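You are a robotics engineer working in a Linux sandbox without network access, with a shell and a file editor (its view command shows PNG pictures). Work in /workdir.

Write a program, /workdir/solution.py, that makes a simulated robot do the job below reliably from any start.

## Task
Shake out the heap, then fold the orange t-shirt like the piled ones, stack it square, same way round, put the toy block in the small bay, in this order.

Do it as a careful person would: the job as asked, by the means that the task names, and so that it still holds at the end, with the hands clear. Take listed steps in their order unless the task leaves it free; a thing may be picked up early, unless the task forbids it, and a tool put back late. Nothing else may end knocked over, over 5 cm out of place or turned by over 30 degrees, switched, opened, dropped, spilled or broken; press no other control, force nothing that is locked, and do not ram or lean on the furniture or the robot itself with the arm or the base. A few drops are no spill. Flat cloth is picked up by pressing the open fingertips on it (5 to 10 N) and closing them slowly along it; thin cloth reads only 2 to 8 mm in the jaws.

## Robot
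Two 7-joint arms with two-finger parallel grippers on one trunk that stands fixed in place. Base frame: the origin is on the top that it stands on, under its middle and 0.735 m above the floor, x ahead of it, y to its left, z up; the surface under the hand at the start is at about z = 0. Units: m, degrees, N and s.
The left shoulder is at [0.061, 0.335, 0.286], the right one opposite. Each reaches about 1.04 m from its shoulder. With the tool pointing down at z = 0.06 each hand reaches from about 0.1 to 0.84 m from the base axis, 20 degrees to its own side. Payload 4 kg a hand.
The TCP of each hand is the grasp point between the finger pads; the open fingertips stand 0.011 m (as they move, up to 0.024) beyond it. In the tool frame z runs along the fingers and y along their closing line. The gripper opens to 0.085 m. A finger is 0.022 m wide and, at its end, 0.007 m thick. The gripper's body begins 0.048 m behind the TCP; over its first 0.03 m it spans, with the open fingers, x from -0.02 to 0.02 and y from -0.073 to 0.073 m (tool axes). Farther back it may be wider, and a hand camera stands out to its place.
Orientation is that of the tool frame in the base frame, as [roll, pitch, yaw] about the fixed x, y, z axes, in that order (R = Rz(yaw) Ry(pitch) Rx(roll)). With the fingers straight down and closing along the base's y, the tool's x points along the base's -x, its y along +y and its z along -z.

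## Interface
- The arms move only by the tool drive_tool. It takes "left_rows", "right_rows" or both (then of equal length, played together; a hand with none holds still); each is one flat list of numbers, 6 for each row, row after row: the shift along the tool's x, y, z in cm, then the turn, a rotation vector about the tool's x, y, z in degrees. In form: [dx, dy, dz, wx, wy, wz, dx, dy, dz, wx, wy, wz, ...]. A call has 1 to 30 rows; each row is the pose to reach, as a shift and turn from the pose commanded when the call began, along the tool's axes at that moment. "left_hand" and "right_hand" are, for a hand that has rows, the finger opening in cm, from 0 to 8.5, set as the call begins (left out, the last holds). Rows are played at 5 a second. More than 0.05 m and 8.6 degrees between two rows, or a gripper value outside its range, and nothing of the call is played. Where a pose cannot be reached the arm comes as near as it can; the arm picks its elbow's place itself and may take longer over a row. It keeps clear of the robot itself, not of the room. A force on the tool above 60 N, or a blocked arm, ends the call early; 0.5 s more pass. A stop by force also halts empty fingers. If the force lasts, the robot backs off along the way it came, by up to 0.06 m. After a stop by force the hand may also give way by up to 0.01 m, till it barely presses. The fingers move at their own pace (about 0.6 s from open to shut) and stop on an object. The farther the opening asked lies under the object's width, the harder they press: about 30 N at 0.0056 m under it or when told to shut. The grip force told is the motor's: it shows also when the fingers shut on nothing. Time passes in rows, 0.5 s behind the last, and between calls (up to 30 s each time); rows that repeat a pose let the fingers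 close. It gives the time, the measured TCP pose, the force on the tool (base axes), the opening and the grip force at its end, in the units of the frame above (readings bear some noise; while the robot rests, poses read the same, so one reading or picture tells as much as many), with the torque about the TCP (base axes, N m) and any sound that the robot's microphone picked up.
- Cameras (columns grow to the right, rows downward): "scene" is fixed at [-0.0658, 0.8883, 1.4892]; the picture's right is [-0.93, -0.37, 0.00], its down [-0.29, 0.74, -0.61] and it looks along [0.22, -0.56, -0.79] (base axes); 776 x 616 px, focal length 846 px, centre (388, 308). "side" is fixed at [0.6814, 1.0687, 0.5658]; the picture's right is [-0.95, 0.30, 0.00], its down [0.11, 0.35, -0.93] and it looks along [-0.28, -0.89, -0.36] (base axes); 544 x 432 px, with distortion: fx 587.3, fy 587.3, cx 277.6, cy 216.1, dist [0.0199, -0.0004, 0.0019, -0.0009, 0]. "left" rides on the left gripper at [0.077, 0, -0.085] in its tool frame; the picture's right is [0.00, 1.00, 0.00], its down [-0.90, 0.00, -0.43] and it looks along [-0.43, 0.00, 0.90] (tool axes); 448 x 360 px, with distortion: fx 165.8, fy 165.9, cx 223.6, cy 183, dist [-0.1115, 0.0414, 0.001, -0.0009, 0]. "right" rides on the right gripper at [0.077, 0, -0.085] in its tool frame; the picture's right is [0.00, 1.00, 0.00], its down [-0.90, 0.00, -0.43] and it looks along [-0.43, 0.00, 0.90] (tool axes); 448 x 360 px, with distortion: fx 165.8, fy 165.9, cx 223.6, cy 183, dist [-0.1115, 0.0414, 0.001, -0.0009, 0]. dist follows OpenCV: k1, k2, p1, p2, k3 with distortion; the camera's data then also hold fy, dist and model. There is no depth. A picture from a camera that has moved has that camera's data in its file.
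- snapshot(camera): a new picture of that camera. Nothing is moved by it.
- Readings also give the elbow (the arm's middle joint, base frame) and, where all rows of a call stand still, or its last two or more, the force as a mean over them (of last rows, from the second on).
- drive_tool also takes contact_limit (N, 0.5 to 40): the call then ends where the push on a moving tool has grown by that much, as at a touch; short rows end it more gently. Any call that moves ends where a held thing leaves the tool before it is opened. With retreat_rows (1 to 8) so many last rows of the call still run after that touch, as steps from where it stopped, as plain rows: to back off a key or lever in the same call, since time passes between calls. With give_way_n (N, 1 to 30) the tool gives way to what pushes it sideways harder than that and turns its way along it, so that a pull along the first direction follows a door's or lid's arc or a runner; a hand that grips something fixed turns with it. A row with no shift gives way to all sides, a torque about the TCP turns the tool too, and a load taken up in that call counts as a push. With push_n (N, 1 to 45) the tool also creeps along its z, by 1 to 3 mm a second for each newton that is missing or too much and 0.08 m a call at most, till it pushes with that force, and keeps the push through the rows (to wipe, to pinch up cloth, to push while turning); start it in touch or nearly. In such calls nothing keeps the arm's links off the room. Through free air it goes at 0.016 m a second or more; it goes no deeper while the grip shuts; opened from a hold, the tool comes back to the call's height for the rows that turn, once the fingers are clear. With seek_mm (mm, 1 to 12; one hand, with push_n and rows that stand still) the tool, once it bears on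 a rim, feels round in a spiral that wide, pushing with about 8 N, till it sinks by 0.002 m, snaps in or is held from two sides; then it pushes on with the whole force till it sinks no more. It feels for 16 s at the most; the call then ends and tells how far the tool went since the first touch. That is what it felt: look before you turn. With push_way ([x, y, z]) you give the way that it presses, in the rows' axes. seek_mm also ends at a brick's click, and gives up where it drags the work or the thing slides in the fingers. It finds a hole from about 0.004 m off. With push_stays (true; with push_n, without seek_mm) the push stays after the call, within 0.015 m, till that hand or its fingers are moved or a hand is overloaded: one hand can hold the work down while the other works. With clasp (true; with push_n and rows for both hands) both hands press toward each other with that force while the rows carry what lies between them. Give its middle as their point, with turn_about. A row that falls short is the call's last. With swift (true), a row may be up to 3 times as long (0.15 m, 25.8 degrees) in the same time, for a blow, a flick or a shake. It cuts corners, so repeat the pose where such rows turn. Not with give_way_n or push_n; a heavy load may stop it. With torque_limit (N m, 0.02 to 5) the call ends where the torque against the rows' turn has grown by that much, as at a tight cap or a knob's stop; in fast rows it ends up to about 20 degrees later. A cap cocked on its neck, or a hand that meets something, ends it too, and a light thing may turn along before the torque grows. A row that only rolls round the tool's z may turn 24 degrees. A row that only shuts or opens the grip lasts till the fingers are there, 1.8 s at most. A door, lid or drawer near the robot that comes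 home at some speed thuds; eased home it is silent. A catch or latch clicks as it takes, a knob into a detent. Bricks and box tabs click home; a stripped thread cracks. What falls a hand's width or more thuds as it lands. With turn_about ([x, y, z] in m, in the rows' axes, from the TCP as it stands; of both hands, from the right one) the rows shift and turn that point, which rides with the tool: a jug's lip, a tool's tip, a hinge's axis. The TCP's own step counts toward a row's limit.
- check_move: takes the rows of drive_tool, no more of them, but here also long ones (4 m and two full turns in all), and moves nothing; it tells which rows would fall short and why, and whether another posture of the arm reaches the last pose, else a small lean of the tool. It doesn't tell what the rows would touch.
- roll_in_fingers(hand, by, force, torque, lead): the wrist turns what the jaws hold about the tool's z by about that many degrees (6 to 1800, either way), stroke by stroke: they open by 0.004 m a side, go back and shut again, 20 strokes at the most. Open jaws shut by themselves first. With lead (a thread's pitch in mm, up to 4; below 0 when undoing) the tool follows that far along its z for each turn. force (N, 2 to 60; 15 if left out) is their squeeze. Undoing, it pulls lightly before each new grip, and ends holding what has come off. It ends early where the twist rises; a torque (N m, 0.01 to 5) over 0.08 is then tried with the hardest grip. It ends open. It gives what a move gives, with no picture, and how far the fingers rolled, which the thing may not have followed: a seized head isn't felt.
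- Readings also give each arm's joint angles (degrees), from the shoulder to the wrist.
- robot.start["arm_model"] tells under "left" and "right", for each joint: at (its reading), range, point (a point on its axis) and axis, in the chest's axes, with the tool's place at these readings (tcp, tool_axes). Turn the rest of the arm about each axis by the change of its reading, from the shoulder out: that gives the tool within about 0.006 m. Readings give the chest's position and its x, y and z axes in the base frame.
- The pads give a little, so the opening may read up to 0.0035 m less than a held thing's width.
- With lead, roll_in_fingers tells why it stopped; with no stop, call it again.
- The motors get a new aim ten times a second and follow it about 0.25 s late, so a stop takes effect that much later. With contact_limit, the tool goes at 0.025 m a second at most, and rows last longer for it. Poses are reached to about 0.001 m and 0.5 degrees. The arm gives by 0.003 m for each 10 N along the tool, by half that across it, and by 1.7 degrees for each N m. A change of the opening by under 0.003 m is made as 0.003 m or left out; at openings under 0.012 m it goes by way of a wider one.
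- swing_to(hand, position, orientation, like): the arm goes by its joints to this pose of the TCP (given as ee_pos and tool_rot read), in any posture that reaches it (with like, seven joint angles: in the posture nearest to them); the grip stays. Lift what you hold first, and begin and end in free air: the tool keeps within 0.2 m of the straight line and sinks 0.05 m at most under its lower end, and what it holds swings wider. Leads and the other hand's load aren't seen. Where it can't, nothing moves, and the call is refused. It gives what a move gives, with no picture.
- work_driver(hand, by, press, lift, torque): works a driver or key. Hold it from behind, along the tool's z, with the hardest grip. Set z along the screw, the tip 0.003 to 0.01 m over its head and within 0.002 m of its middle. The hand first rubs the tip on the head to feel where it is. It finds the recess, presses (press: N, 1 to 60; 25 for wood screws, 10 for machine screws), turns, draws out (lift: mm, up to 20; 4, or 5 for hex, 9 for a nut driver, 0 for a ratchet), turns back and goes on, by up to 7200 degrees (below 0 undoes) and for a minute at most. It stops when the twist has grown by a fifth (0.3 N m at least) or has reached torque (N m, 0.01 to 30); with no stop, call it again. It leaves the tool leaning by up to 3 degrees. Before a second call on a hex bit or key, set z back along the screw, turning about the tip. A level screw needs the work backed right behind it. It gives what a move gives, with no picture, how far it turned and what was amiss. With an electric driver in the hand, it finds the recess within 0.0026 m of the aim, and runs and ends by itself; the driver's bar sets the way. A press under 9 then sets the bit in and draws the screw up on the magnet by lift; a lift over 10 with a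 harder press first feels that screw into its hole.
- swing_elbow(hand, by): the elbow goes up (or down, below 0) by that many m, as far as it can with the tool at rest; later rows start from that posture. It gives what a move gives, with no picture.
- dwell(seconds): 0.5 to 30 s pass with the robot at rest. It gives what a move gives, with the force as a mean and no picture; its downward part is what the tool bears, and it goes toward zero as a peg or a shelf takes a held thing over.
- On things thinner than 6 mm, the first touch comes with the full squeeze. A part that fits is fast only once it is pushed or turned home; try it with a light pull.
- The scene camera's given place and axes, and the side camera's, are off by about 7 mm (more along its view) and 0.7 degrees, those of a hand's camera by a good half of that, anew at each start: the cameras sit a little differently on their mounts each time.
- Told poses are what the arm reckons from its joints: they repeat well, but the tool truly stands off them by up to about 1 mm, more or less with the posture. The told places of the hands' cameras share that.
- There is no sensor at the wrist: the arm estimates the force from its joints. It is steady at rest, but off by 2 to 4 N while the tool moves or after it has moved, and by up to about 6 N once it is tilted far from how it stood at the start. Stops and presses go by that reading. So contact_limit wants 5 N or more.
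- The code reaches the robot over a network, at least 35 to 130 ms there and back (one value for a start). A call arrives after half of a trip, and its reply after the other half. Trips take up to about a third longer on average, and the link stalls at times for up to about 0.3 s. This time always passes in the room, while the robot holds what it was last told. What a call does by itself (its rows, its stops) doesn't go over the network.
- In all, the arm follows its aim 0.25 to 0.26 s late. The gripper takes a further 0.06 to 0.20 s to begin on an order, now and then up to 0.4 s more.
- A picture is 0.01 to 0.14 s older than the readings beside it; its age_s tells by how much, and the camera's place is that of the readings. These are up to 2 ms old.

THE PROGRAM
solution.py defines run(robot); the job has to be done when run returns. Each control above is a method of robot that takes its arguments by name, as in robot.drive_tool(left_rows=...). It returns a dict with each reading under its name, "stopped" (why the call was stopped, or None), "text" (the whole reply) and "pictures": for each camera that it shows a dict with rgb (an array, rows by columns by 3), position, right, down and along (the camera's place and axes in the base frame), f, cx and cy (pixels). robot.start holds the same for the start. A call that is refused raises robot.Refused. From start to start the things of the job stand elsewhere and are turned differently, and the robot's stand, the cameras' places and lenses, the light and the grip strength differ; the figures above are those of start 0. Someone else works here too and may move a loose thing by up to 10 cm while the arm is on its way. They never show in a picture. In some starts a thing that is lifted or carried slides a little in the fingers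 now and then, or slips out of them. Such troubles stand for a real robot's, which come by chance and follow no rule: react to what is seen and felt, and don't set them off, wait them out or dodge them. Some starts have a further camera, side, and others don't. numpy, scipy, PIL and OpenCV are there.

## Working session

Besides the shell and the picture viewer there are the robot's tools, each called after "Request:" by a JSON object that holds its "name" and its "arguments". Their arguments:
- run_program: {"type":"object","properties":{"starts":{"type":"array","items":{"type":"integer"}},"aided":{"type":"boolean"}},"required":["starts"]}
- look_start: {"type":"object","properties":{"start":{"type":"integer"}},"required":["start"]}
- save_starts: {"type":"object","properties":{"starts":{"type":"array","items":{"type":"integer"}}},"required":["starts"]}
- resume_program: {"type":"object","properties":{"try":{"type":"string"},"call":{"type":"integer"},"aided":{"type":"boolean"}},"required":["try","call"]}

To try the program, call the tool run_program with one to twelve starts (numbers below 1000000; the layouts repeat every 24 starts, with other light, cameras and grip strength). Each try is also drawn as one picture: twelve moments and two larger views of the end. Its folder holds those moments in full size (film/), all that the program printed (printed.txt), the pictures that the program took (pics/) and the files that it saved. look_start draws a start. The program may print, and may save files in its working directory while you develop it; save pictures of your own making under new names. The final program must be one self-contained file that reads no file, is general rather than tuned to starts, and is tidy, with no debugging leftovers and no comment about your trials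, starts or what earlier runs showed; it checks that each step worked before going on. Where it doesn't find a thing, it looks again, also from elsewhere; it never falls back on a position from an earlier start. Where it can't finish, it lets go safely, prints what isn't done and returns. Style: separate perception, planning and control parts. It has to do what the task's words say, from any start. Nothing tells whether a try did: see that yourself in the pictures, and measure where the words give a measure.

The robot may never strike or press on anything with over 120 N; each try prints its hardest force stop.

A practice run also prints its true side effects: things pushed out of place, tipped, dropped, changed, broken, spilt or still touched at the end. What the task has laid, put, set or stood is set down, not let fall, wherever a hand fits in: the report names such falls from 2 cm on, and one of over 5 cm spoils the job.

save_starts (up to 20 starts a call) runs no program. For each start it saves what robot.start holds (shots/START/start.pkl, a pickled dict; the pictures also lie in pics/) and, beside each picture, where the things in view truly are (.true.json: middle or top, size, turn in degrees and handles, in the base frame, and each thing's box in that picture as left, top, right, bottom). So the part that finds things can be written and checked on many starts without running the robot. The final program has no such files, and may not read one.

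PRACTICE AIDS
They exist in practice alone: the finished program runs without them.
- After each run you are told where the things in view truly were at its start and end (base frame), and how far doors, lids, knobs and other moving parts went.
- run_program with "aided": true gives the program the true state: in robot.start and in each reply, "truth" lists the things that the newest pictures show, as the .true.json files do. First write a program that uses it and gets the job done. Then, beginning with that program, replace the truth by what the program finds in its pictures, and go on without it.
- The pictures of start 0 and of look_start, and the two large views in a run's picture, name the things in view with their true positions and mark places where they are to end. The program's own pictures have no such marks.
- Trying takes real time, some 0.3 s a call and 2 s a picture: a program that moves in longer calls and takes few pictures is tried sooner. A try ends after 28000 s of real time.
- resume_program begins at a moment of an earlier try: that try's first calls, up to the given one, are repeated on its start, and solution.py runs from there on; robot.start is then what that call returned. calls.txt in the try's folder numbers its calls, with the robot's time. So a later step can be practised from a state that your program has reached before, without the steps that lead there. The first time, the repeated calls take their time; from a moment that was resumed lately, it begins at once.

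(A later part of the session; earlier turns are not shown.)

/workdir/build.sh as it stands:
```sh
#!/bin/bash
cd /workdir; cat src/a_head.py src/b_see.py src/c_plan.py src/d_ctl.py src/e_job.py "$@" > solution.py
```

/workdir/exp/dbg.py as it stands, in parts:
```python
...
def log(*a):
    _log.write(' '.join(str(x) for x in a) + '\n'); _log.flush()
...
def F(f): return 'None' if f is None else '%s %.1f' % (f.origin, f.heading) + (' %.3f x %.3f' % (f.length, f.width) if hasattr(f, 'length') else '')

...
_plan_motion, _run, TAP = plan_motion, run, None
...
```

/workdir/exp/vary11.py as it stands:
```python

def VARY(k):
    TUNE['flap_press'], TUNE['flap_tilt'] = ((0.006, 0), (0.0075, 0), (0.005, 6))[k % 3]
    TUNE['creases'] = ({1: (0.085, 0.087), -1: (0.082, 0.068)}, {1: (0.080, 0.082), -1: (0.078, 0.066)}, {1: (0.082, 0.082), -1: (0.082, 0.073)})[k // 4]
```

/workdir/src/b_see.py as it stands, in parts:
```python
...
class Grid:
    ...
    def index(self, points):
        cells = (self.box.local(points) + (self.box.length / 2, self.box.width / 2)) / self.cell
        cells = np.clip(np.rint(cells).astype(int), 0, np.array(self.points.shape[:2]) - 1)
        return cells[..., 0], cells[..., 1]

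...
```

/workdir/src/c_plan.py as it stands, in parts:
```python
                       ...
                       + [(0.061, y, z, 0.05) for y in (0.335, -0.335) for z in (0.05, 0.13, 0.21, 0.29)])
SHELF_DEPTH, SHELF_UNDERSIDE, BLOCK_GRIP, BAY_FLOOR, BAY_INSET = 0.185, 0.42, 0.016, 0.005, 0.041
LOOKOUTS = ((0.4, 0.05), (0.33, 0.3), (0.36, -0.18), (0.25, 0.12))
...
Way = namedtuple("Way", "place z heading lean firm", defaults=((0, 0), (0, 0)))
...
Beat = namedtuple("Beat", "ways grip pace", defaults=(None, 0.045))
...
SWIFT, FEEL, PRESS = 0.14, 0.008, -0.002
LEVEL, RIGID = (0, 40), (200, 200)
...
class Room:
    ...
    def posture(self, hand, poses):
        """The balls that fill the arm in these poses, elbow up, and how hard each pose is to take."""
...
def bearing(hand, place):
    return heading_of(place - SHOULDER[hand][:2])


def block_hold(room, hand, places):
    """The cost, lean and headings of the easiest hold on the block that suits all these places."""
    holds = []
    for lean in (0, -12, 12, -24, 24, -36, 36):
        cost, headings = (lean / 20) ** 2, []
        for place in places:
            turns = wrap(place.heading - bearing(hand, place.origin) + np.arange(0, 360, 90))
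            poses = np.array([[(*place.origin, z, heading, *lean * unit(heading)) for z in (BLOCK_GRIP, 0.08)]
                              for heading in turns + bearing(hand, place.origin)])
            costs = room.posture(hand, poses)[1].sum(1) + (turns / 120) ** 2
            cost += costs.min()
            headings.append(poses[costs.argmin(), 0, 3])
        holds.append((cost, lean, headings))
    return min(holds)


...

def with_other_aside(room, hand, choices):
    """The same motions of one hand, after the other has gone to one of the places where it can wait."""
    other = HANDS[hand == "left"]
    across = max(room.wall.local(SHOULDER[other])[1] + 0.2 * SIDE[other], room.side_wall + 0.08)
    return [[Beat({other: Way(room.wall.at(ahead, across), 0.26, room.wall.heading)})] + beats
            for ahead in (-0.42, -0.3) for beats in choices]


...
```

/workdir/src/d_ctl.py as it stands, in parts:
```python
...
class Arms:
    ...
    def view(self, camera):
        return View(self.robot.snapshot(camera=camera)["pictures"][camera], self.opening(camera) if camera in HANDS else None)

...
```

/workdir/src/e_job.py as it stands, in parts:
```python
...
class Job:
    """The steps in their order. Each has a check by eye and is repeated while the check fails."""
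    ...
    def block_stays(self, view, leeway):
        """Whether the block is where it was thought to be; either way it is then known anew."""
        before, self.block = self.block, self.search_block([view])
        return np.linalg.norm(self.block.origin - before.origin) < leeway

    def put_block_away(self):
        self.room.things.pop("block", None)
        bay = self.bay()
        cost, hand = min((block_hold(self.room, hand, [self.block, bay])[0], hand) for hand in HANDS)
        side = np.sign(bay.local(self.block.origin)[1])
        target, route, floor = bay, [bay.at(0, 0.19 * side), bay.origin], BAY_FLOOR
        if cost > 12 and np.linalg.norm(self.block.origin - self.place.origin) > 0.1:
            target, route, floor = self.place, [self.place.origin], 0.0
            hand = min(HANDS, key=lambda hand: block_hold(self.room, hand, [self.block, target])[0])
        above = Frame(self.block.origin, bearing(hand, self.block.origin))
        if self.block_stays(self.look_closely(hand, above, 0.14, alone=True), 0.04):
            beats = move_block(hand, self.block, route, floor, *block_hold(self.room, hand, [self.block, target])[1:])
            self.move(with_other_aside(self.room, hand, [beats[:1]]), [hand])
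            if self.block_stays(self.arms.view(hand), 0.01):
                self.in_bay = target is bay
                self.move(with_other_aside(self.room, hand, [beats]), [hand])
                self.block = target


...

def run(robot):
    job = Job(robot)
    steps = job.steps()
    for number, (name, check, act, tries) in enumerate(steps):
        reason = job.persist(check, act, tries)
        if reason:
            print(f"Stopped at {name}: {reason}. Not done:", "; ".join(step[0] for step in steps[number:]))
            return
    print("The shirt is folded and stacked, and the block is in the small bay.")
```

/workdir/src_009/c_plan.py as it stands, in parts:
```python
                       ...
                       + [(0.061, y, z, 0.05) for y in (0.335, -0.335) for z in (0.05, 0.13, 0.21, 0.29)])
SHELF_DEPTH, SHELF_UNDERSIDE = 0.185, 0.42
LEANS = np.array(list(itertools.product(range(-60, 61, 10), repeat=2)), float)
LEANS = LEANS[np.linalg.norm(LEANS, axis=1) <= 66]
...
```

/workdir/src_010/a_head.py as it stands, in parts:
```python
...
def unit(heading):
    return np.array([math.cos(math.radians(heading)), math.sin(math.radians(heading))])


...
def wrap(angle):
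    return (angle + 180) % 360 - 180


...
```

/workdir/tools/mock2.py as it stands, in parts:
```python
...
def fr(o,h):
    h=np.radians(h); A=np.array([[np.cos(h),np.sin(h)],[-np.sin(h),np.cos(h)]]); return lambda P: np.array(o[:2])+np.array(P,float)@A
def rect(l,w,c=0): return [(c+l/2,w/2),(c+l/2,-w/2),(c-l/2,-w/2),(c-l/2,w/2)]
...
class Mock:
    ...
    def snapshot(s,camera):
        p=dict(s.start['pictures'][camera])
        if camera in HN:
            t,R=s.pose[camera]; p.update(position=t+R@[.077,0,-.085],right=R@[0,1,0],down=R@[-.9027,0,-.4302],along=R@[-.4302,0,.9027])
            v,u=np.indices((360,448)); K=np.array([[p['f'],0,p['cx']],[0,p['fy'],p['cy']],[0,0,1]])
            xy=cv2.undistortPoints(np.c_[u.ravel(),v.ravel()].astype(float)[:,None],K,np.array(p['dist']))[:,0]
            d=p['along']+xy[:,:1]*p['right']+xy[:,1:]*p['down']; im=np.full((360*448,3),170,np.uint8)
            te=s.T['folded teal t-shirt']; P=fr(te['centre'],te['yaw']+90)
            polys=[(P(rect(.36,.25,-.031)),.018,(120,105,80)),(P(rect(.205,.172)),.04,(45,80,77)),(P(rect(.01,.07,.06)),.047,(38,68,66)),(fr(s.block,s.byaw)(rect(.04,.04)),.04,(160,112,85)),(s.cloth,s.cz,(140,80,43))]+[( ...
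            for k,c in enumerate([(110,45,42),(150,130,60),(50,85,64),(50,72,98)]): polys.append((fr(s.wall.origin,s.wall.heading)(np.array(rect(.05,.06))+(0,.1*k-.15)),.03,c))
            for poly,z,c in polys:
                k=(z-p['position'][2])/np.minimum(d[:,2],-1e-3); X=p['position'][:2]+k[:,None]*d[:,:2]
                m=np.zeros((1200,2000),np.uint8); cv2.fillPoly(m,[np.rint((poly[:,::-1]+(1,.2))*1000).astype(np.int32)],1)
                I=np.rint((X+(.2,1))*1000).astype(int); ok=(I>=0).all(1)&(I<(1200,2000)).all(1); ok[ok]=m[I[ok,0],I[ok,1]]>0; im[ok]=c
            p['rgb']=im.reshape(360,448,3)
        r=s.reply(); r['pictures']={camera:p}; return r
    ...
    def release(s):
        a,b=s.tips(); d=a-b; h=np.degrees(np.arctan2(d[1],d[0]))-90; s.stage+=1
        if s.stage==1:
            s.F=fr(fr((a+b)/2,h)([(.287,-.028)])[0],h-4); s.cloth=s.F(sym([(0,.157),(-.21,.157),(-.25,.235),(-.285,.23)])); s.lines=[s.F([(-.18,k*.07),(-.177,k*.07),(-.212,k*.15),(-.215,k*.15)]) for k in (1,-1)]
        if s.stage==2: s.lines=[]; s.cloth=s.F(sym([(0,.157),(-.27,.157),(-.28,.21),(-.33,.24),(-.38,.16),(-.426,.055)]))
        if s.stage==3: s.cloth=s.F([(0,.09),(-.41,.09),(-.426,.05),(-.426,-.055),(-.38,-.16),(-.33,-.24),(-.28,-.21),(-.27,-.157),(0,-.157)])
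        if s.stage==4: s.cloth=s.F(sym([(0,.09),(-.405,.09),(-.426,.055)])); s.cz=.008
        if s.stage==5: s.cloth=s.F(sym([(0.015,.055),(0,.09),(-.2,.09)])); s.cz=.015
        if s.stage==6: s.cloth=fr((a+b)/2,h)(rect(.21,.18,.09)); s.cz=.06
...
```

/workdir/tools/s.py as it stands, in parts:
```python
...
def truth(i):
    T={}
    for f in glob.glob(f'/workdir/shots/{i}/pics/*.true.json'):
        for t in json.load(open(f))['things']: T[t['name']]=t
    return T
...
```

```bash
cd /workdir && python - <<'E'
import re
p='src/c_plan.py'; s=open(p).read()
old=s[s.index('def block_hold('):s.index('def with_other_aside(')]
new='''def short_of(place, heading, lean, distance):
    """The place and height that lie this far back along a leaning hand."""
    return place - distance * math.sin(math.radians(lean)) * unit(heading), distance * math.cos(math.radians(lean))


def block_hold(room, hand, places):
    """The cost, lean and headings of the easiest hold on the block that suits its start and its goal."""
    holds = []
    for lean in (0, -12, 12, -24, 24, -36, 36):
        cost, headings = (lean / 20) ** 2, []
        for place, approach in zip(places, (BLOCK_HOVER, 0)):
            turns = wrap(place.heading - bearing(hand, place.origin) + np.arange(0, 360, 90))
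            poses = np.array([[(*point, BLOCK_GRIP + z, heading, *lean * unit(heading)) for point, z in (
                (place.origin, 0), (place.origin, 0.06), short_of(place.origin, heading, lean, approach))]
                for heading in turns + bearing(hand, place.origin)])
            costs = room.posture(hand, poses)[1].sum(1) + (turns / 120) ** 2
            cost += costs.min()
            headings.append(poses[costs.argmin(), 0, 3])
        holds.append((cost, lean, headings))
    return min(holds)


def move_block(hand, block, route, floor, lean, headings):
    """Stand over the block, pick it up, carry it low along a route and set it down on a floor at its end."""
    def held(place, z, heading, grip=None, pace=0.04, firm=RIGID):
        return Beat({hand: Way(place, BLOCK_GRIP + z, heading, lean * unit(heading), firm)}, grip, pace)
    first, last = headings
    return ([held(*short_of(block.origin, first, lean, BLOCK_HOVER), first, 0.075),
             held(*short_of(block.origin, first, lean, 0.05), first),
             held(block.origin, 0, first, pace=FEEL), held(block.origin, 0, first, 0), held(block.origin, 0.025, first),
             held(block.origin, 0.04, first, firm=(0, 0))]
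            + [held(place, 0.04, last, firm=(0, 0)) for place in route]
            + [held(route[-1], 0.035, last), held(route[-1], floor - 0.002, last, pace=FEEL),
               held(route[-1], floor, last, 0.054), held(route[-1], floor + 0.001, last), held(route[-1], 0.07, last)])


'''
s=s.replace(old,new)
s=s.replace("SHELF_DEPTH, SHELF_UNDERSIDE, BLOCK_GRIP, BAY_FLOOR, BAY_INSET = 0.185, 0.42, 0.016, 0.005, 0.041","SHELF_DEPTH, SHELF_UNDERSIDE = 0.185, 0.42\nBLOCK_GRIP, BLOCK_HOVER, BAY_FLOOR, BAY_INSET = 0.016, 0.13, 0.005, 0.041")
open(p,'w').write(s)
p='src/e_job.py'; s=open(p).read()
s=s.replace("self.block_stays(self.arms.view(hand), 0.01)","self.block_stays(self.arms.view(hand), 0.012)")
open(p,'w').write(s)
p='exp/dbg.py'; s=open(p).read()
s=s.replace("def run(robot):\n    global TAP","""_stays = Job.block_stays
def stays(job, view, leeway):
    before = job.block; r = _stays(job, view, leeway); t = TAP.truth.get('toy block', {})
    log('= stays', r, F(before), '->', F(job.block), 'true', t.get('centre'), t.get('yaw')); return r
Job.block_stays = stays

def run(robot):
    global TAP""")
open(p,'w').write(s)
p='tools/mock2.py'; s=open(p).read()
s=s.replace("(fr(s.block,s.byaw)(rect(.04,.04)),.04,(160,112,85)),","*[(fr(s.block,s.byaw)(rect(.04,.04)),z,(160,112,85)) for z in (.004,.022,.04)],")
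s=s.replace("if s.stage==2: s.lines=[];","if s.stage==2: F0=s.F; s.F=lambda P: F0(np.array(P,float)-(.04,0)); s.lines=[];")
open(p,'w').write(s)
E
./build.sh exp/dbg.py exp/vary11.py && (timeout 560 python -m tools.mock2 17 23 13 14 7 > out/m1.txt 2>&1 & timeout 560 python -m tools.mock2 20 21 22 8 0 > out/m2.txt 2>&1; wait; grep -hv '^The' out/m1.txt out/m2.txt)
```

```text
17 ['laid [0.602 0.065] 30.0 pile true [ 0.345 -0.562] -2.0 ']  [] t=174 12s
23 ['laid [0.612 0.425] 24.0 pile true [ 0.342 -0.122] -7.0 '] side:31.0 half:28.7 [] t=177 12s
13 ['laid [ 0.622 -0.165] -30.0 pile true [ 0.401 -0.48 ] -17.0 '] half:2.6 [] t=170 11s
14 ['laid [0.632 0.23 ] 24.0 pile true [ 0.375 -0.329] -12.0 ']  [] t=173 11s
7 ['laid [0.55  0.198] 36.0 pile true [ 0.563 -0.292] 50.0 '] heap:17.3 side:4.1 half:3.2 s4:2.1 stack:2.1 [] t=169 12s
20 ['laid [0.61  0.098] 36.0 pile true [ 0.437 -0.561] 4.0 ']  [] t=170 12s
21 ['laid [ 0.652 -0.085] -24.0 pile true [ 0.375 -0.385] 22.0 '] block:6.8 [] t=175 12s
22 ['laid [ 0.662 -0.145] -30.0 pile true [ 0.412 -0.45 ] 11.0 ']  [] t=171 11s
8 ['laid [ 0.672 -0.105] -24.0 pile true [ 0.357 -0.4  ] 10.0 '] block:1.9 [] t=175 12s
0 ['laid [0.652 0.125] 24.0 pile true [ 0.415 -0.418] 8.0 '] half:6.3 [] t=173 11s
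```

```bash
cd /workdir && grep -A3 -E '(side|half) strain' /tmp/mock_start23/log.txt | grep -v '#' | cut -c1-500; grep -E '^= is_(narrow|open|halved)' /tmp/mock_start23/log.txt | cut -c1-200; python - <<E
from tools.s import *
import cv2
im=cv2.imread('shots/23/pics/000_scene.png'); im2=cv2.imread('shots/7/pics/000_scene.png'); cv2.imwrite('out/a.png',np.hstack([im,im2]))
E
```

```text
side strain 31.0
     ? 7:r.far 0.026 | 8:r.far 0.027 | 9*:r.far 0.027
     l 99:-8,-2 84:-7,-2 69:-5,-1 54:-3,-1 39:-2,0 24:0,0 24:0,0 24:0,0 24:0,0 24:0,0* 24:2,-5 24:0,0 24:-2,5 24:-4,9 24:-6,14 24:-8,18 24:-8,18 24:-8,18 24:-8,18 24:1,22
     r -50:1,17 -35:7,22 -20:4,20 -5:3,27 9:-4,33 24:-7,41 24:2,45 24:55,25 24:55,25 24:55,25* 24:-5,36 24:-12,27 24:-10,23 24:-8,18 24:-6,14 24:-8,18 24:-8,18 24:-8,18 24:-8,18 24:-8,18
--
side strain 0.3
     l 96:-8,-2 78:-6,-1 60:-4,-1 42:5,-8 24:13,-5 24:9,4 24:9,4 24:9,4 24:9,4* 24:7,9 24:9,4 24:11,-1 24:4,-9 24:6,-14 24:8,-19 24:8,-19 24:8,-19 24:8,-19 24:8,-19
     r -47:5,9 -29:4,7 -11:2,5 6:1,2 24:0,0 24:0,0 24:0,0 24:0,0 24:0,0* 24:-2,5 24:0,0 24:-2,4 24:-4,9 24:-7,13 24:-5,9 24:-5,9 24:-5,9 24:-5,9 24:-9,18
--
half strain 28.7
     ? 6:l.near 0.017 l.fixed 0.019 | 7:l.near 0.014 l.fixed 0.020 | 8*:l.near 0.014 l.fixed 0.020
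     l 78:-13,-6 42:-15,-5 5:-18,-5 -30:-15,-12 -66:-26,-22 -66:-18,-41 -66:31,-52 -66:31,-52 -66:31,-52* -66:4,-53 -66:0,-33 -66:2,-21 -66:5,-9 -66:3,-10 -66:0,-11 -66:-5,-13 -66:-10,-15 -66:-10,-15 -66:-10,-15 -66:-10,-15 -66:3,-20
     r -65:6,10 -65:6,8 -66:6,6 -66:6,5 -66:6,3 -66:6,3 -66:6,3 -66:6,3 -66:6,3* -66:11,5 -66:6,3 -66:4,2 -66:-3,10 -66:4,13 -66:10,16 -66:11,27 -66:11,38 -66:-2,43 -66:-2,43 -66:11,38 -66:11,38
= is_open False [0.609 0.436] 24.2 w 0.312 len 0.282 [0.352 0.321] 23.9 [-0.263  0.234] [-0.263 -0.232] cpu 0.0
= is_open True [0.573 0.42 ] 24.2 w 0.310 len 0.422 [0.188 0.247] 23.3 [-0.318  0.237] [-0.322 -0.236] cpu 0.3
= is_narrow False [-0.32   0.236] [-0.322 -0.236] neck 0.000 hem 0.153 -0.156 cpu 0.0
= is_narrow False [-0.308  0.09 ] [-0.321 -0.235] neck 0.000 hem 0.088 -0.155 cpu 0.3
= is_narrow True [-0.308  0.09 ] [-0.309 -0.088] neck 0.000 hem 0.088 -0.089 cpu 0.3
= is_halved False [0.38  0.334] 23.8 0.417 x 0.170 all [0.419 0.182] widths [0.17  0.171 0.182 0.179 0.169 0.167] cpu 0.0
= is_halved True [0.49  0.383] 23.9 0.212 x 0.175 all [0.214 0.177] widths [0.175 0.175 0.174 0.174 0.176 0.176] cpu 0.3
```

View /workdir/out/a.png

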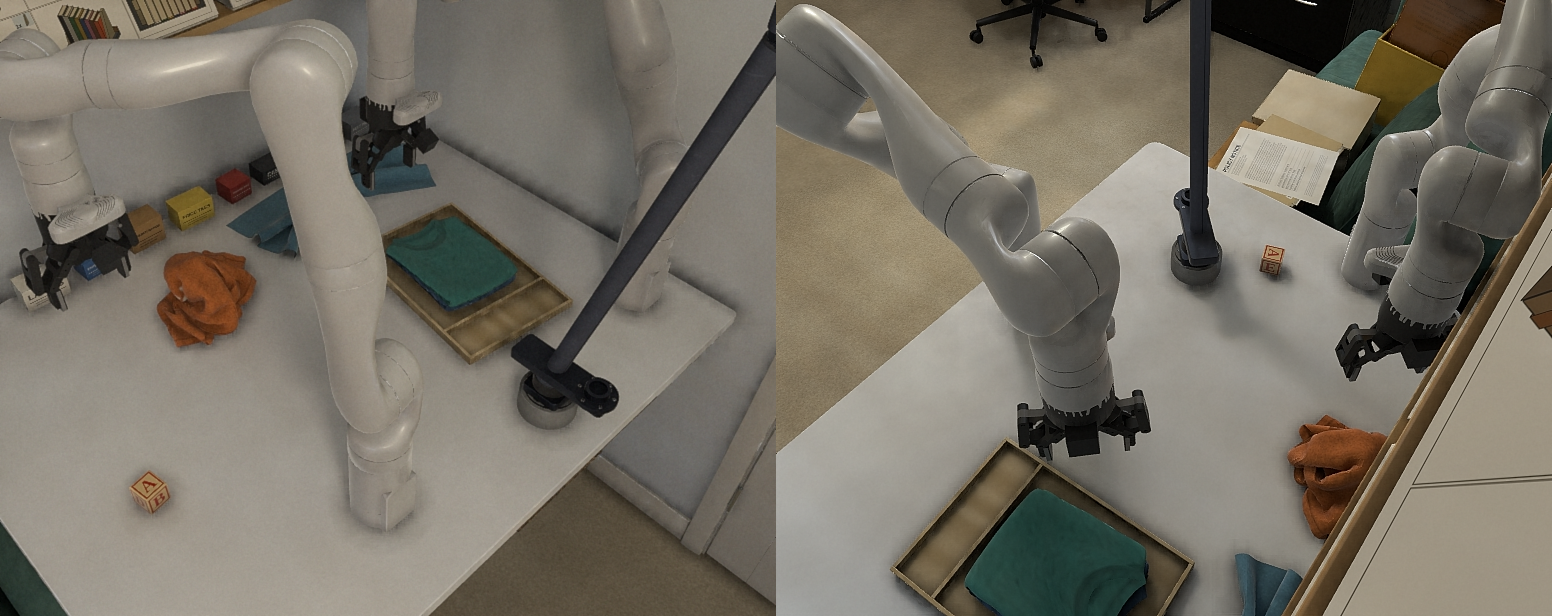

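Request:
{"name": "run_program", "arguments": {"starts": [871,911,922,952,983,991,1009,1045,1077,1097,1106,1142], "aided": true}}

```text
start 871: the program ran to its end; ended at 75 s after 28 calls; force stops 0; side effects: none; picture: runs/014_start871/film.png
truly, at the start (base frame, m): orange t-shirt middle [0.48, 0.159, 0.032], its own corners (two of the hem, then the upper outer ends) [[0.435, 0.093, 0.001], [0.473, 0.155, 0.001], [0.588, 0.137, 0.001], [0.386, 0.163, 0.001]], the middle of its top edge [0.55, 0.211, 0.005], 21% lying open; toy block middle [0.02, 0.149, 0.02], turned -25.0 degrees; small bay top [0.453, -0.422, 0.005], turned -41.0 degrees; folded teal t-shirt middle [0.563, -0.292, 0.036], turned -40.0 degrees; packet of rubber bands middle [0.615, 0.275, 0.03], turned -45.0 degrees; folded blue t-shirt middle [0.576, -0.285, 0.015], turned -43.0 degrees; packet of paper clips middle [0.532, 0.352, 0.021], turned -42.0 degrees; memory tray middle [0.545, -0.318, 0.009], turned -41.0 degrees; packet of labels middle [0.452, 0.426, 0.025], turned -48.0 degrees; packet of price tags middle [0.689, 0.189, 0.025], turned -48.0 degrees
truly, at the end (base frame, m): orange t-shirt middle [0.574, 0.018, 0.033], its own corners (two of the hem, then the upper outer ends) [[0.56, -0.072, 0.002], [0.474, 0.032, 0.019], [0.526, -0.004, 0.061], [0.543, 0.051, 0.001]], the middle of its top edge [0.555, -0.032, 0.026], 16% lying open; toy block middle [0.02, 0.149, 0.02], turned -25.0 degrees; small bay top [0.453, -0.422, 0.005], turned -41.0 degrees; packet of paper clips middle [0.532, 0.352, 0.021], turned -42.0 degrees; packet of labels middle [0.452, 0.426, 0.025], turned -48.0 degrees; packet of rubber bands middle [0.615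, 0.275, 0.03], turned -45.0 degrees; packet of price tags middle [0.689, 0.189, 0.025], turned -48.0 degrees
crash

start 911: the program ran to its end; ended at 251 s after 115 calls; force stops 0; side effects: none; picture: runs/014_start911/film.png
truly, at the start (base frame, m): orange t-shirt middle [0.597, 0.271, 0.032], its own corners (two of the hem, then the upper outer ends) [[0.518, 0.274, 0.001], [0.59, 0.275, 0.001], [0.637, 0.168, 0.001], [0.549, 0.353, 0.001]], the middle of its top edge [0.678, 0.241, 0.005], 21% lying open; toy block middle [0.302, 0.579, 0.02], turned -81.0 degrees; small bay top [0.173, -0.102, 0.005], turned -98.0 degrees; folded teal t-shirt middle [0.342, -0.122, 0.036], turned -97.0 degrees; folded blue t-shirt middle [0.351, -0.137, 0.015], turned -99.0 degrees; memory tray middle [0.311, -0.121, 0.009], turned -98.0 degrees; blue towel middle [0.677, -0.117, 0.01], its own corners [[0.546, -0.301, 0.001], [0.767, -0.34, 0.001], [0.752, 0.111, 0.001], [0.578, 0.073, 0.001]], 59% lying open
truly, at the end (base frame, m): orange t-shirt middle [0.335, -0.12, 0.06], its own corners (two of the hem, then the upper outer ends) [[0.414, -0.094, 0.051], [0.402, -0.141, 0.051], [0.402, -0.073, 0.056], [0.389, -0.129, 0.065]], the middle of its top edge [0.439, -0.138, 0.048], 26% lying open; toy block middle [0.182, -0.104, 0.025], turned 172.0 degrees; small bay top [0.173, -0.102, 0.005], turned -98.0 degrees; folded teal t-shirt middle [0.342, -0.122, 0.036], turned -97.0 degrees; memory tray middle [0.311, -0.121, 0.009], turned -98.0 degrees; folded blue t-shirt middle [0.351, -0.137, 0.015], turned -99.0 degrees
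The shirt is folded and stacked, and the block is in the small bay.

start 922: the program ran to its end; ended at 235 s after 105 calls; force stops 0; side effects: none; picture: runs/014_start922/film.png
truly, at the start (base frame, m): orange t-shirt middle [0.681, 0.275, 0.032], its own corners (two of the hem, then the upper outer ends) [[0.603, 0.288, 0.001], [0.675, 0.28, 0.001], [0.708, 0.169, 0.001], [0.644, 0.362, 0.001]], the middle of its top edge [0.758, 0.235, 0.005], 21% lying open; toy block middle [0.363, 0.556, 0.02], turned -99.0 degrees; small bay top [0.21, -0.212, 0.005], turned -89.0 degrees; folded teal t-shirt middle [0.38, -0.205, 0.036], turned -87.0 degrees; folded blue t-shirt middle [0.391, -0.211, 0.015], turned -90.0 degrees; memory tray middle [0.349, -0.209, 0.009], turned -89.0 degrees
truly, at the end (base frame, m): orange t-shirt middle [0.379, -0.199, 0.06], its own corners (two of the hem, then the upper outer ends) [[0.447, -0.182, 0.055], [0.463, -0.231, 0.05], [0.454, -0.232, 0.055], [0.437, -0.229, 0.075]], the middle of its top edge [0.485, -0.184, 0.048], 27% lying open; toy block middle [0.215, -0.207, 0.025], turned -178.0 degrees; small bay top [0.21, -0.212, 0.005], turned -89.0 degrees; folded teal t-shirt middle [0.38, -0.205, 0.036], turned -87.0 degrees; memory tray middle [0.349, -0.209, 0.009], turned -89.0 degrees; folded blue t-shirt middle [0.391, -0.211, 0.015], turned -90.0 degrees; brown shipping box back bottom flap middle [0.011, -0.191, -0.123], turned to 0.0 degrees (shut 90.0, open 0.0); brown shipping box right bottom flap middle [0.015, -0.226, -0.13], turned to -0.0 degrees (shut 90.0, open 0.0); brown shipping box front bottom flap middle [0.011, -0.021, -0.133], turned to 0.0 degrees (shut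 90.0, open 0.0); brown shipping box left bottom flap middle [0.015, 0.014, -0.126], turned to 0.0 degrees (shut 90.0, open 0.0)
truly, parts that move: brown shipping box left bottom flap turns from 90 (shut) to 0 (open) degrees: 0 at the start, 0 to 0 on the way, 0 at the end; brown shipping box front bottom flap turns from 90 (shut) to 0 (open) degrees: 0 at the start, 0 to 0 on the way, 0 at the end; brown shipping box back bottom flap turns from 90 (shut) to 0 (open) degrees: 0 at the start, 0 to 0 on the way, 0 at the end; brown shipping box right bottom flap turns from 90 (shut) to 0 (open) degrees: -0 at the start, -0 to -0 on the way, -0 at the end
The shirt is folded and stacked, and the block is in the small bay.

start 952: the program ran to its end; ended at 86 s after 44 calls; force stops 0; side effects: none; picture: runs/014_start952/film.png
truly, at the start (base frame, m): orange t-shirt middle [0.645, 0.215, 0.032], its own corners (two of the hem, then the upper outer ends) [[0.565, 0.215, 0.001], [0.638, 0.219, 0.001], [0.688, 0.114, 0.001], [0.594, 0.295, 0.001]], the middle of its top edge [0.727, 0.188, 0.005], 20% lying open; toy block middle [0.373, 0.562, 0.02], turned -97.0 degrees; small bay top [0.223, -0.242, 0.005], turned -73.0 degrees; folded teal t-shirt middle [0.384, -0.187, 0.036], turned -71.0 degrees; folded blue t-shirt middle [0.397, -0.188, 0.015], turned -74.0 degrees; memory tray middle [0.355, -0.2, 0.009], turned -73.0 degrees
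truly, at the end (base frame, m): orange t-shirt middle [0.331, 0.223, 0.006], its own corners (two of the hem, then the upper outer ends) [[0.285, 0.465, 0.007], [0.565, 0.331, 0.013], [0.466, 0.012, 0.013], [0.152, 0.315, 0.003]], the middle of its top edge [0.243, 0.107, 0.003], 81% lying open; toy block middle [0.373, 0.562, 0.02], turned -97.0 degrees; small bay top [0.223, -0.242, 0.005], turned -73.0 degrees
Stopped at opening its shoulders: the shoulder seam is not in sight. Not done: opening its shoulders; folding its sides; folding it in half; stacking it; putting the block in the small bay

start 983: the program ran to its end; ended at 229 s after 114 calls; force stops 0; side effects: none; picture: runs/014_start983/film.png
truly, at the start (base frame, m): orange t-shirt middle [0.597, 0.271, 0.032], its own corners (two of the hem, then the upper outer ends) [[0.518, 0.274, 0.001], [0.59, 0.275, 0.001], [0.637, 0.168, 0.001], [0.549, 0.353, 0.001]], the middle of its top edge [0.678, 0.241, 0.005], 21% lying open; toy block middle [0.302, 0.579, 0.02], turned -81.0 degrees; small bay top [0.173, -0.102, 0.005], turned -98.0 degrees; folded teal t-shirt middle [0.342, -0.122, 0.036], turned -97.0 degrees; folded blue t-shirt middle [0.351, -0.137, 0.015], turned -99.0 degrees; memory tray middle [0.311, -0.121, 0.009], turned -98.0 degrees
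truly, at the end (base frame, m): orange t-shirt middle [0.332, -0.117, 0.068], its own corners (two of the hem, then the upper outer ends) [[0.41, -0.14, 0.064], [0.414, -0.165, 0.057], [0.313, -0.084, 0.066], [0.359, -0.119, 0.08]], the middle of its top edge [0.424, -0.155, 0.093], 20% lying open; toy block middle [0.162, -0.104, 0.025], turned 172.0 degrees; small bay top [0.173, -0.102, 0.005], turned -98.0 degrees; folded teal t-shirt middle [0.342, -0.122, 0.036], turned -97.0 degrees; memory tray middle [0.311, -0.121, 0.009], turned -98.0 degrees; folded blue t-shirt middle [0.351, -0.137, 0.015], turned -99.0 degrees; brown shipping box back bottom flap middle [-0.039, -0.141, -0.123], turned to 0.0 degrees (shut 90.0, open 0.0)
truly, parts that move: brown shipping box left bottom flap turns from 90 (shut) to 0 (open) degrees: 0 at the start, 0 to 0 on the way, 0 at the end; brown shipping box front bottom flap turns from 90 (shut) to 0 (open) degrees: 0 at the start, 0 to 0 on the way, 0 at the end; brown shipping box back bottom flap turns from 90 (shut) to 0 (open) degrees: 0 at the start, 0 to 0 on the way, 0 at the end
The shirt is folded and stacked, and the block is in the small bay.

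start 991: the program ran to its end; ended at 257 s after 114 calls; force stops 0; side effects: none; picture: runs/014_start991/film.png
truly, at the start (base frame, m): orange t-shirt middle [0.48, 0.159, 0.032], its own corners (two of the hem, then the upper outer ends) [[0.435, 0.093, 0.001], [0.473, 0.156, 0.001], [0.588, 0.137, 0.001], [0.386, 0.163, 0.001]], the middle of its top edge [0.55, 0.211, 0.005], 21% lying open; toy block middle [0.02, 0.149, 0.02], turned -25.0 degrees; small bay top [0.453, -0.422, 0.005], turned -41.0 degrees; folded teal t-shirt middle [0.563, -0.292, 0.036], turned -40.0 degrees; folded blue t-shirt middle [0.576, -0.285, 0.015], turned -43.0 degrees; memory tray middle [0.545, -0.318, 0.009], turned -41.0 degrees; packet of paper clips middle [0.532, 0.352, 0.021], turned -42.0 degrees; blue towel middle [0.773, -0.099, 0.01], its own corners [[0.811, -0.322, 0.001], [0.995, -0.193, 0.001], [0.665, 0.116, 0.001], [0.569, -0.035, 0.001]], 59% lying open; packet of rubber bands middle [0.615, 0.275, 0.03], turned -45.0 degrees; packet of labels middle [0.452, 0.426, 0.025], turned -48.0 degrees
truly, at the end (base frame, m): orange t-shirt middle [0.567, 0.032, 0.028], its own corners (two of the hem, then the upper outer ends) [[0.526, 0.034, 0.007], [0.572, -0.04, 0.008], [0.605, 0.01, 0.028], [0.597, 0.005, 0.012]], the middle of its top edge [0.559, 0.04, 0.002], 15% lying open; toy block middle [0.02, 0.149, 0.02], turned -25.0 degrees; small bay top [0.453, -0.422, 0.005], turned -41.0 degrees; packet of rubber bands middle [0.615, 0.275, 0.03], turned -45.0 degrees; packet of paper clips middle [0.532, 0.352, 0.021], turned -42.0 degrees; packet of labels middle [0.452, 0.426, 0.025], turned -48.0 degrees; packet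 of price tags middle [0.689, 0.19, 0.025], turned -48.0 degrees; packet of drawing pins middle [0.771, 0.113, 0.021], turned -42.0 degrees; folded teal t-shirt middle [0.563, -0.292, 0.036], turned -40.0 degrees; folded blue t-shirt middle [0.576, -0.285, 0.015], turned -43.0 degrees; blue towel middle [0.774, -0.099, 0.008], its own corners [[0.811, -0.322, 0.001], [0.995, -0.193, 0.001], [0.665, 0.115, 0.001], [0.574, -0.024, 0.001]], 60% lying open
Stopped at stacking it: the fingers shut on nothing. Not done: stacking it; putting the block in the small bay

start 1009: the program ran to its end; ended at 210 s after 95 calls; force stops 0; side effects: none; picture: runs/014_start1009/film.png
truly, at the start (base frame, m): orange t-shirt middle [0.698, 0.218, 0.032], its own corners (two of the hem, then the upper outer ends) [[0.62, 0.207, 0.001], [0.691, 0.221, 0.001], [0.755, 0.123, 0.001], [0.638, 0.29, 0.001]], the middle of its top edge [0.784, 0.201, 0.005], 20% lying open; toy block middle [0.369, 0.419, 0.02], turned -85.0 degrees; small bay top [0.234, -0.377, 0.005], turned -78.0 degrees; folded teal t-shirt middle [0.399, -0.337, 0.036], turned -76.0 degrees; folded blue t-shirt middle [0.413, -0.336, 0.015], turned -79.0 degrees; memory tray middle [0.37, -0.347, 0.009], turned -78.0 degrees
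truly, at the end (base frame, m): orange t-shirt middle [0.39, -0.329, 0.064], its own corners (two of the hem, then the upper outer ends) [[0.464, -0.33, 0.057], [0.466, -0.3, 0.067], [0.373, -0.337, 0.064], [0.445, -0.372, 0.068]], the middle of its top edge [0.487, -0.317, 0.052], 22% lying open; toy block middle [0.238, -0.379, 0.025], turned 102.0 degrees; small bay top [0.234, -0.377, 0.005], turned -78.0 degrees; folded teal t-shirt middle [0.399, -0.337, 0.036], turned -76.0 degrees; memory tray middle [0.37, -0.347, 0.009], turned -78.0 degrees; folded blue t-shirt middle [0.413, -0.336, 0.015], turned -79.0 degrees
The shirt is folded and stacked, and the block is in the small bay.

start 1045: the program ran to its end; ended at 94 s after 45 calls; force stops 0; side effects: none; picture: runs/014_start1045/film.png
truly, at the start (base frame, m): orange t-shirt middle [0.646, -0.011, 0.032], its own corners (two of the hem, then the upper outer ends) [[0.568, 0.003, 0.001], [0.64, -0.006, 0.001], [0.672, -0.118, 0.001], [0.61, 0.077, 0.001]], the middle of its top edge [0.723, -0.051, 0.005], 20% lying open; toy block middle [0.389, 0.256, 0.02], turned -108.0 degrees; small bay top [0.238, -0.431, 0.005], turned -108.0 degrees; folded teal t-shirt middle [0.401, -0.48, 0.036], turned -107.0 degrees; folded blue t-shirt middle [0.407, -0.49, 0.015], turned -109.0 degrees; memory tray middle [0.37, -0.473, 0.009], turned -108.0 degrees; blue towel middle [0.727, -0.467, 0.01], its own corners [[0.596, -0.651, 0.001], [0.817, -0.69, 0.001], [0.802, -0.239, 0.001], [0.628, -0.277, 0.001]], 59% lying open
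truly, at the end (base frame, m): orange t-shirt middle [0.284, 0.009, 0.01], its own corners (two of the hem, then the upper outer ends) [[0.455, -0.052, 0.004], [0.293, -0.14, 0.008], [0.221, -0.136, 0.028], [0.377, 0.205, 0.011]], the middle of its top edge [0.192, 0.08, 0.002], 56% lying open; toy block middle [0.389, 0.256, 0.02], turned -108.0 degrees; small bay top [0.238, -0.431, 0.005], turned -108.0 degrees
Stopped at opening its shoulders: the shoulder seam is not in sight. Not done: opening its shoulders; folding its sides; folding it in half; stacking it; putting the block in the small bay

start 1077: the program ran to its end; ended at 329 s after 184 calls; force stops 0; side effects: none; picture: runs/014_start1077/film.png
truly, at the start (base frame, m): orange t-shirt middle [0.637, 0.138, 0.032], its own corners (two of the hem, then the upper outer ends) [[0.559, 0.124, 0.001], [0.63, 0.14, 0.001], [0.698, 0.046, 0.001], [0.573, 0.207, 0.001]], the middle of its top edge [0.723, 0.125, 0.005], 21% lying open; toy block middle [0.359, 0.4, 0.02], turned -104.0 degrees; small bay top [0.217, -0.449, 0.005], turned -69.0 degrees; folded teal t-shirt middle [0.375, -0.385, 0.036], turned -68.0 degrees; folded blue t-shirt middle [0.388, -0.388, 0.015], turned -71.0 degrees; memory tray middle [0.347, -0.399, 0.009], turned -69.0 degrees
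truly, at the end (base frame, m): orange t-shirt middle [0.378, -0.387, 0.059], its own corners (two of the hem, then the upper outer ends) [[0.417, -0.364, 0.059], [0.445, -0.378, 0.056], [0.462, -0.349, 0.048], [0.456, -0.402, 0.067]], the middle of its top edge [0.469, -0.329, 0.048], 27% lying open; toy block middle [0.174, -0.295, 0.02], turned 111.0 degrees; small bay top [0.217, -0.449, 0.005], turned -69.0 degrees; folded teal t-shirt middle [0.375, -0.385, 0.036], turned -68.0 degrees; memory tray middle [0.347, -0.399, 0.009], turned -69.0 degrees; folded blue t-shirt middle [0.388, -0.388, 0.015], turned -71.0 degrees; blue towel middle [0.727, -0.317, 0.01], its own corners [[0.596, -0.501, 0.001], [0.817, -0.54, 0.001], [0.802, -0.089, 0.001], [0.628, -0.127, 0.001]], 59% lying open
Stopped at putting the block in the small bay: it does not look right. Not done: putting the block in the small bay

start 1097: the program ran to its end; ended at 95 s after 45 calls; force stops 0; side effects: child tee is still touched; picture: runs/014_start1097/film.png
truly, at the start (base frame, m): orange t-shirt middle [0.63, 0.015, 0.032], its own corners (two of the hem, then the upper outer ends) [[0.556, -0.015, 0.001], [0.622, 0.016, 0.001], [0.709, -0.062, 0.001], [0.553, 0.07, 0.001]], the middle of its top edge [0.716, 0.021, 0.005], 21% lying open; toy block middle [0.336, 0.238, 0.02], turned -86.0 degrees; small bay top [0.175, -0.555, 0.005], turned -93.0 degrees; blue towel middle [0.677, -0.467, 0.01], its own corners [[0.546, -0.651, 0.001], [0.767, -0.69, 0.001], [0.752, -0.239, 0.001], [0.578, -0.277, 0.001]], 59% lying open; folded teal t-shirt middle [0.345, -0.562, 0.036], turned -92.0 degrees; folded blue t-shirt middle [0.355, -0.573, 0.015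], turned -95.0 degrees; memory tray middle [0.314, -0.564, 0.009], turned -93.0 degrees; packet of price tags middle [0.821, -0.203, 0.025], turned -93.0 degrees; packet of drawing pins middle [0.825, -0.316, 0.021], turned -87.0 degrees; packet of labels middle [0.821, 0.131, 0.025], turned -93.0 degrees
truly, at the end (base frame, m): orange t-shirt middle [0.226, -0.094, 0.007], its own corners (two of the hem, then the upper outer ends) [[0.17, 0.117, 0.011], [0.433, 0.025, 0.01], [0.363, -0.291, 0.013], [0.069, 0.007, 0.003]], the middle of its top edge [0.131, -0.207, 0.002], 76% lying open; toy block middle [0.336, 0.238, 0.02], turned -86.0 degrees; small bay top [0.175, -0.555, 0.005], turned -93.0 degrees
Stopped at opening its shoulders: the shoulder seam is not in sight. Not done: opening its shoulders; folding its sides; folding it in half; stacking it; putting the block in the small bay

start 1106: the program ran to its end; ended at 254 s after 115 calls; force stops 0; side effects: none; picture: runs/014_start1106/film.png
truly, at the start (base frame, m): orange t-shirt middle [0.666, 0.065, 0.032], its own corners (two of the hem, then the upper outer ends) [[0.588, 0.055, 0.001], [0.659, 0.068, 0.001], [0.722, -0.031, 0.001], [0.606, 0.137, 0.001]], the middle of its top edge [0.752, 0.048, 0.005], 21% lying open; toy block middle [0.301, 0.299, 0.02], turned -73.0 degrees; small bay top [0.204, -0.505, 0.005], turned -83.0 degrees; folded teal t-shirt middle [0.372, -0.479, 0.036], turned -81.0 degrees; folded blue t-shirt middle [0.386, -0.48, 0.015], turned -84.0 degrees; memory tray middle [0.342, -0.487, 0.009], turned -83.0 degrees
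truly, at the end (base frame, m): orange t-shirt middle [0.37, -0.482, 0.06], its own corners (two of the hem, then the upper outer ends) [[0.447, -0.445, 0.064], [0.464, -0.5, 0.055], [0.422, -0.458, 0.055], [0.418, -0.526, 0.068]], the middle of its top edge [0.471, -0.469, 0.052], 25% lying open; toy block middle [0.211, -0.502, 0.025], turned 7.0 degrees; small bay top [0.204, -0.505, 0.005], turned -83.0 degrees; folded teal t-shirt middle [0.372, -0.479, 0.036], turned -81.0 degrees; memory tray middle [0.342, -0.487, 0.009], turned -83.0 degrees; folded blue t-shirt middle [0.386, -0.48, 0.015], turned -84.0 degrees
The shirt is folded and stacked, and the block is in the small bay.

start 1142: the program ran to its end; ended at 264 s after 126 calls; force stops 0; side effects: none; picture: runs/014_start1142/film.png
truly, at the start (base frame, m): orange t-shirt middle [0.651, 0.115, 0.032], its own corners (two of the hem, then the upper outer ends) [[0.577, 0.087, 0.001], [0.644, 0.116, 0.001], [0.728, 0.035, 0.001], [0.576, 0.172, 0.001]], the middle of its top edge [0.738, 0.118, 0.005], 21% lying open; toy block middle [0.313, 0.389, 0.02], turned -116.0 degrees; small bay top [0.208, -0.293, 0.005], turned -103.0 degrees; folded teal t-shirt middle [0.375, -0.329, 0.036], turned -102.0 degrees; packet of labels middle [0.821, 0.282, 0.025], turned -93.0 degrees; folded blue t-shirt middle [0.382, -0.342, 0.015], turned -105.0 degrees; packet of paper clips middle [0.825, 0.173, 0.021], turned -87.0 degrees; memory tray middle [0.344, -0.325, 0.009], turned -103.0 degrees; packet of rubber bands middle [0.829, 0.06, 0.03], turned -90.0 degrees; blue towel middle [0.677, -0.317, 0.01], its own corners [[0.546, -0.501, 0.001], [0.767, -0.54, 0.001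], [0.752, -0.089, 0.001], [0.578, -0.127, 0.001]], 59% lying open
truly, at the end (base frame, m): orange t-shirt middle [0.37, -0.328, 0.061], its own corners (two of the hem, then the upper outer ends) [[0.43, -0.347, 0.056], [0.438, -0.375, 0.053], [0.406, -0.398, 0.06], [0.43, -0.38, 0.074]], the middle of its top edge [0.474, -0.338, 0.048], 27% lying open; toy block middle [0.21, -0.295, 0.025], turned -103.0 degrees; small bay top [0.208, -0.293, 0.005], turned -103.0 degrees; folded teal t-shirt middle [0.375, -0.329, 0.036], turned -102.0 degrees; memory tray middle [0.344, -0.325, 0.009], turned -103.0 degrees; folded blue t-shirt middle [0.382, -0.342, 0.015], turned -105.0 degrees
The shirt is folded and stacked, and the block is in the small bay.
```

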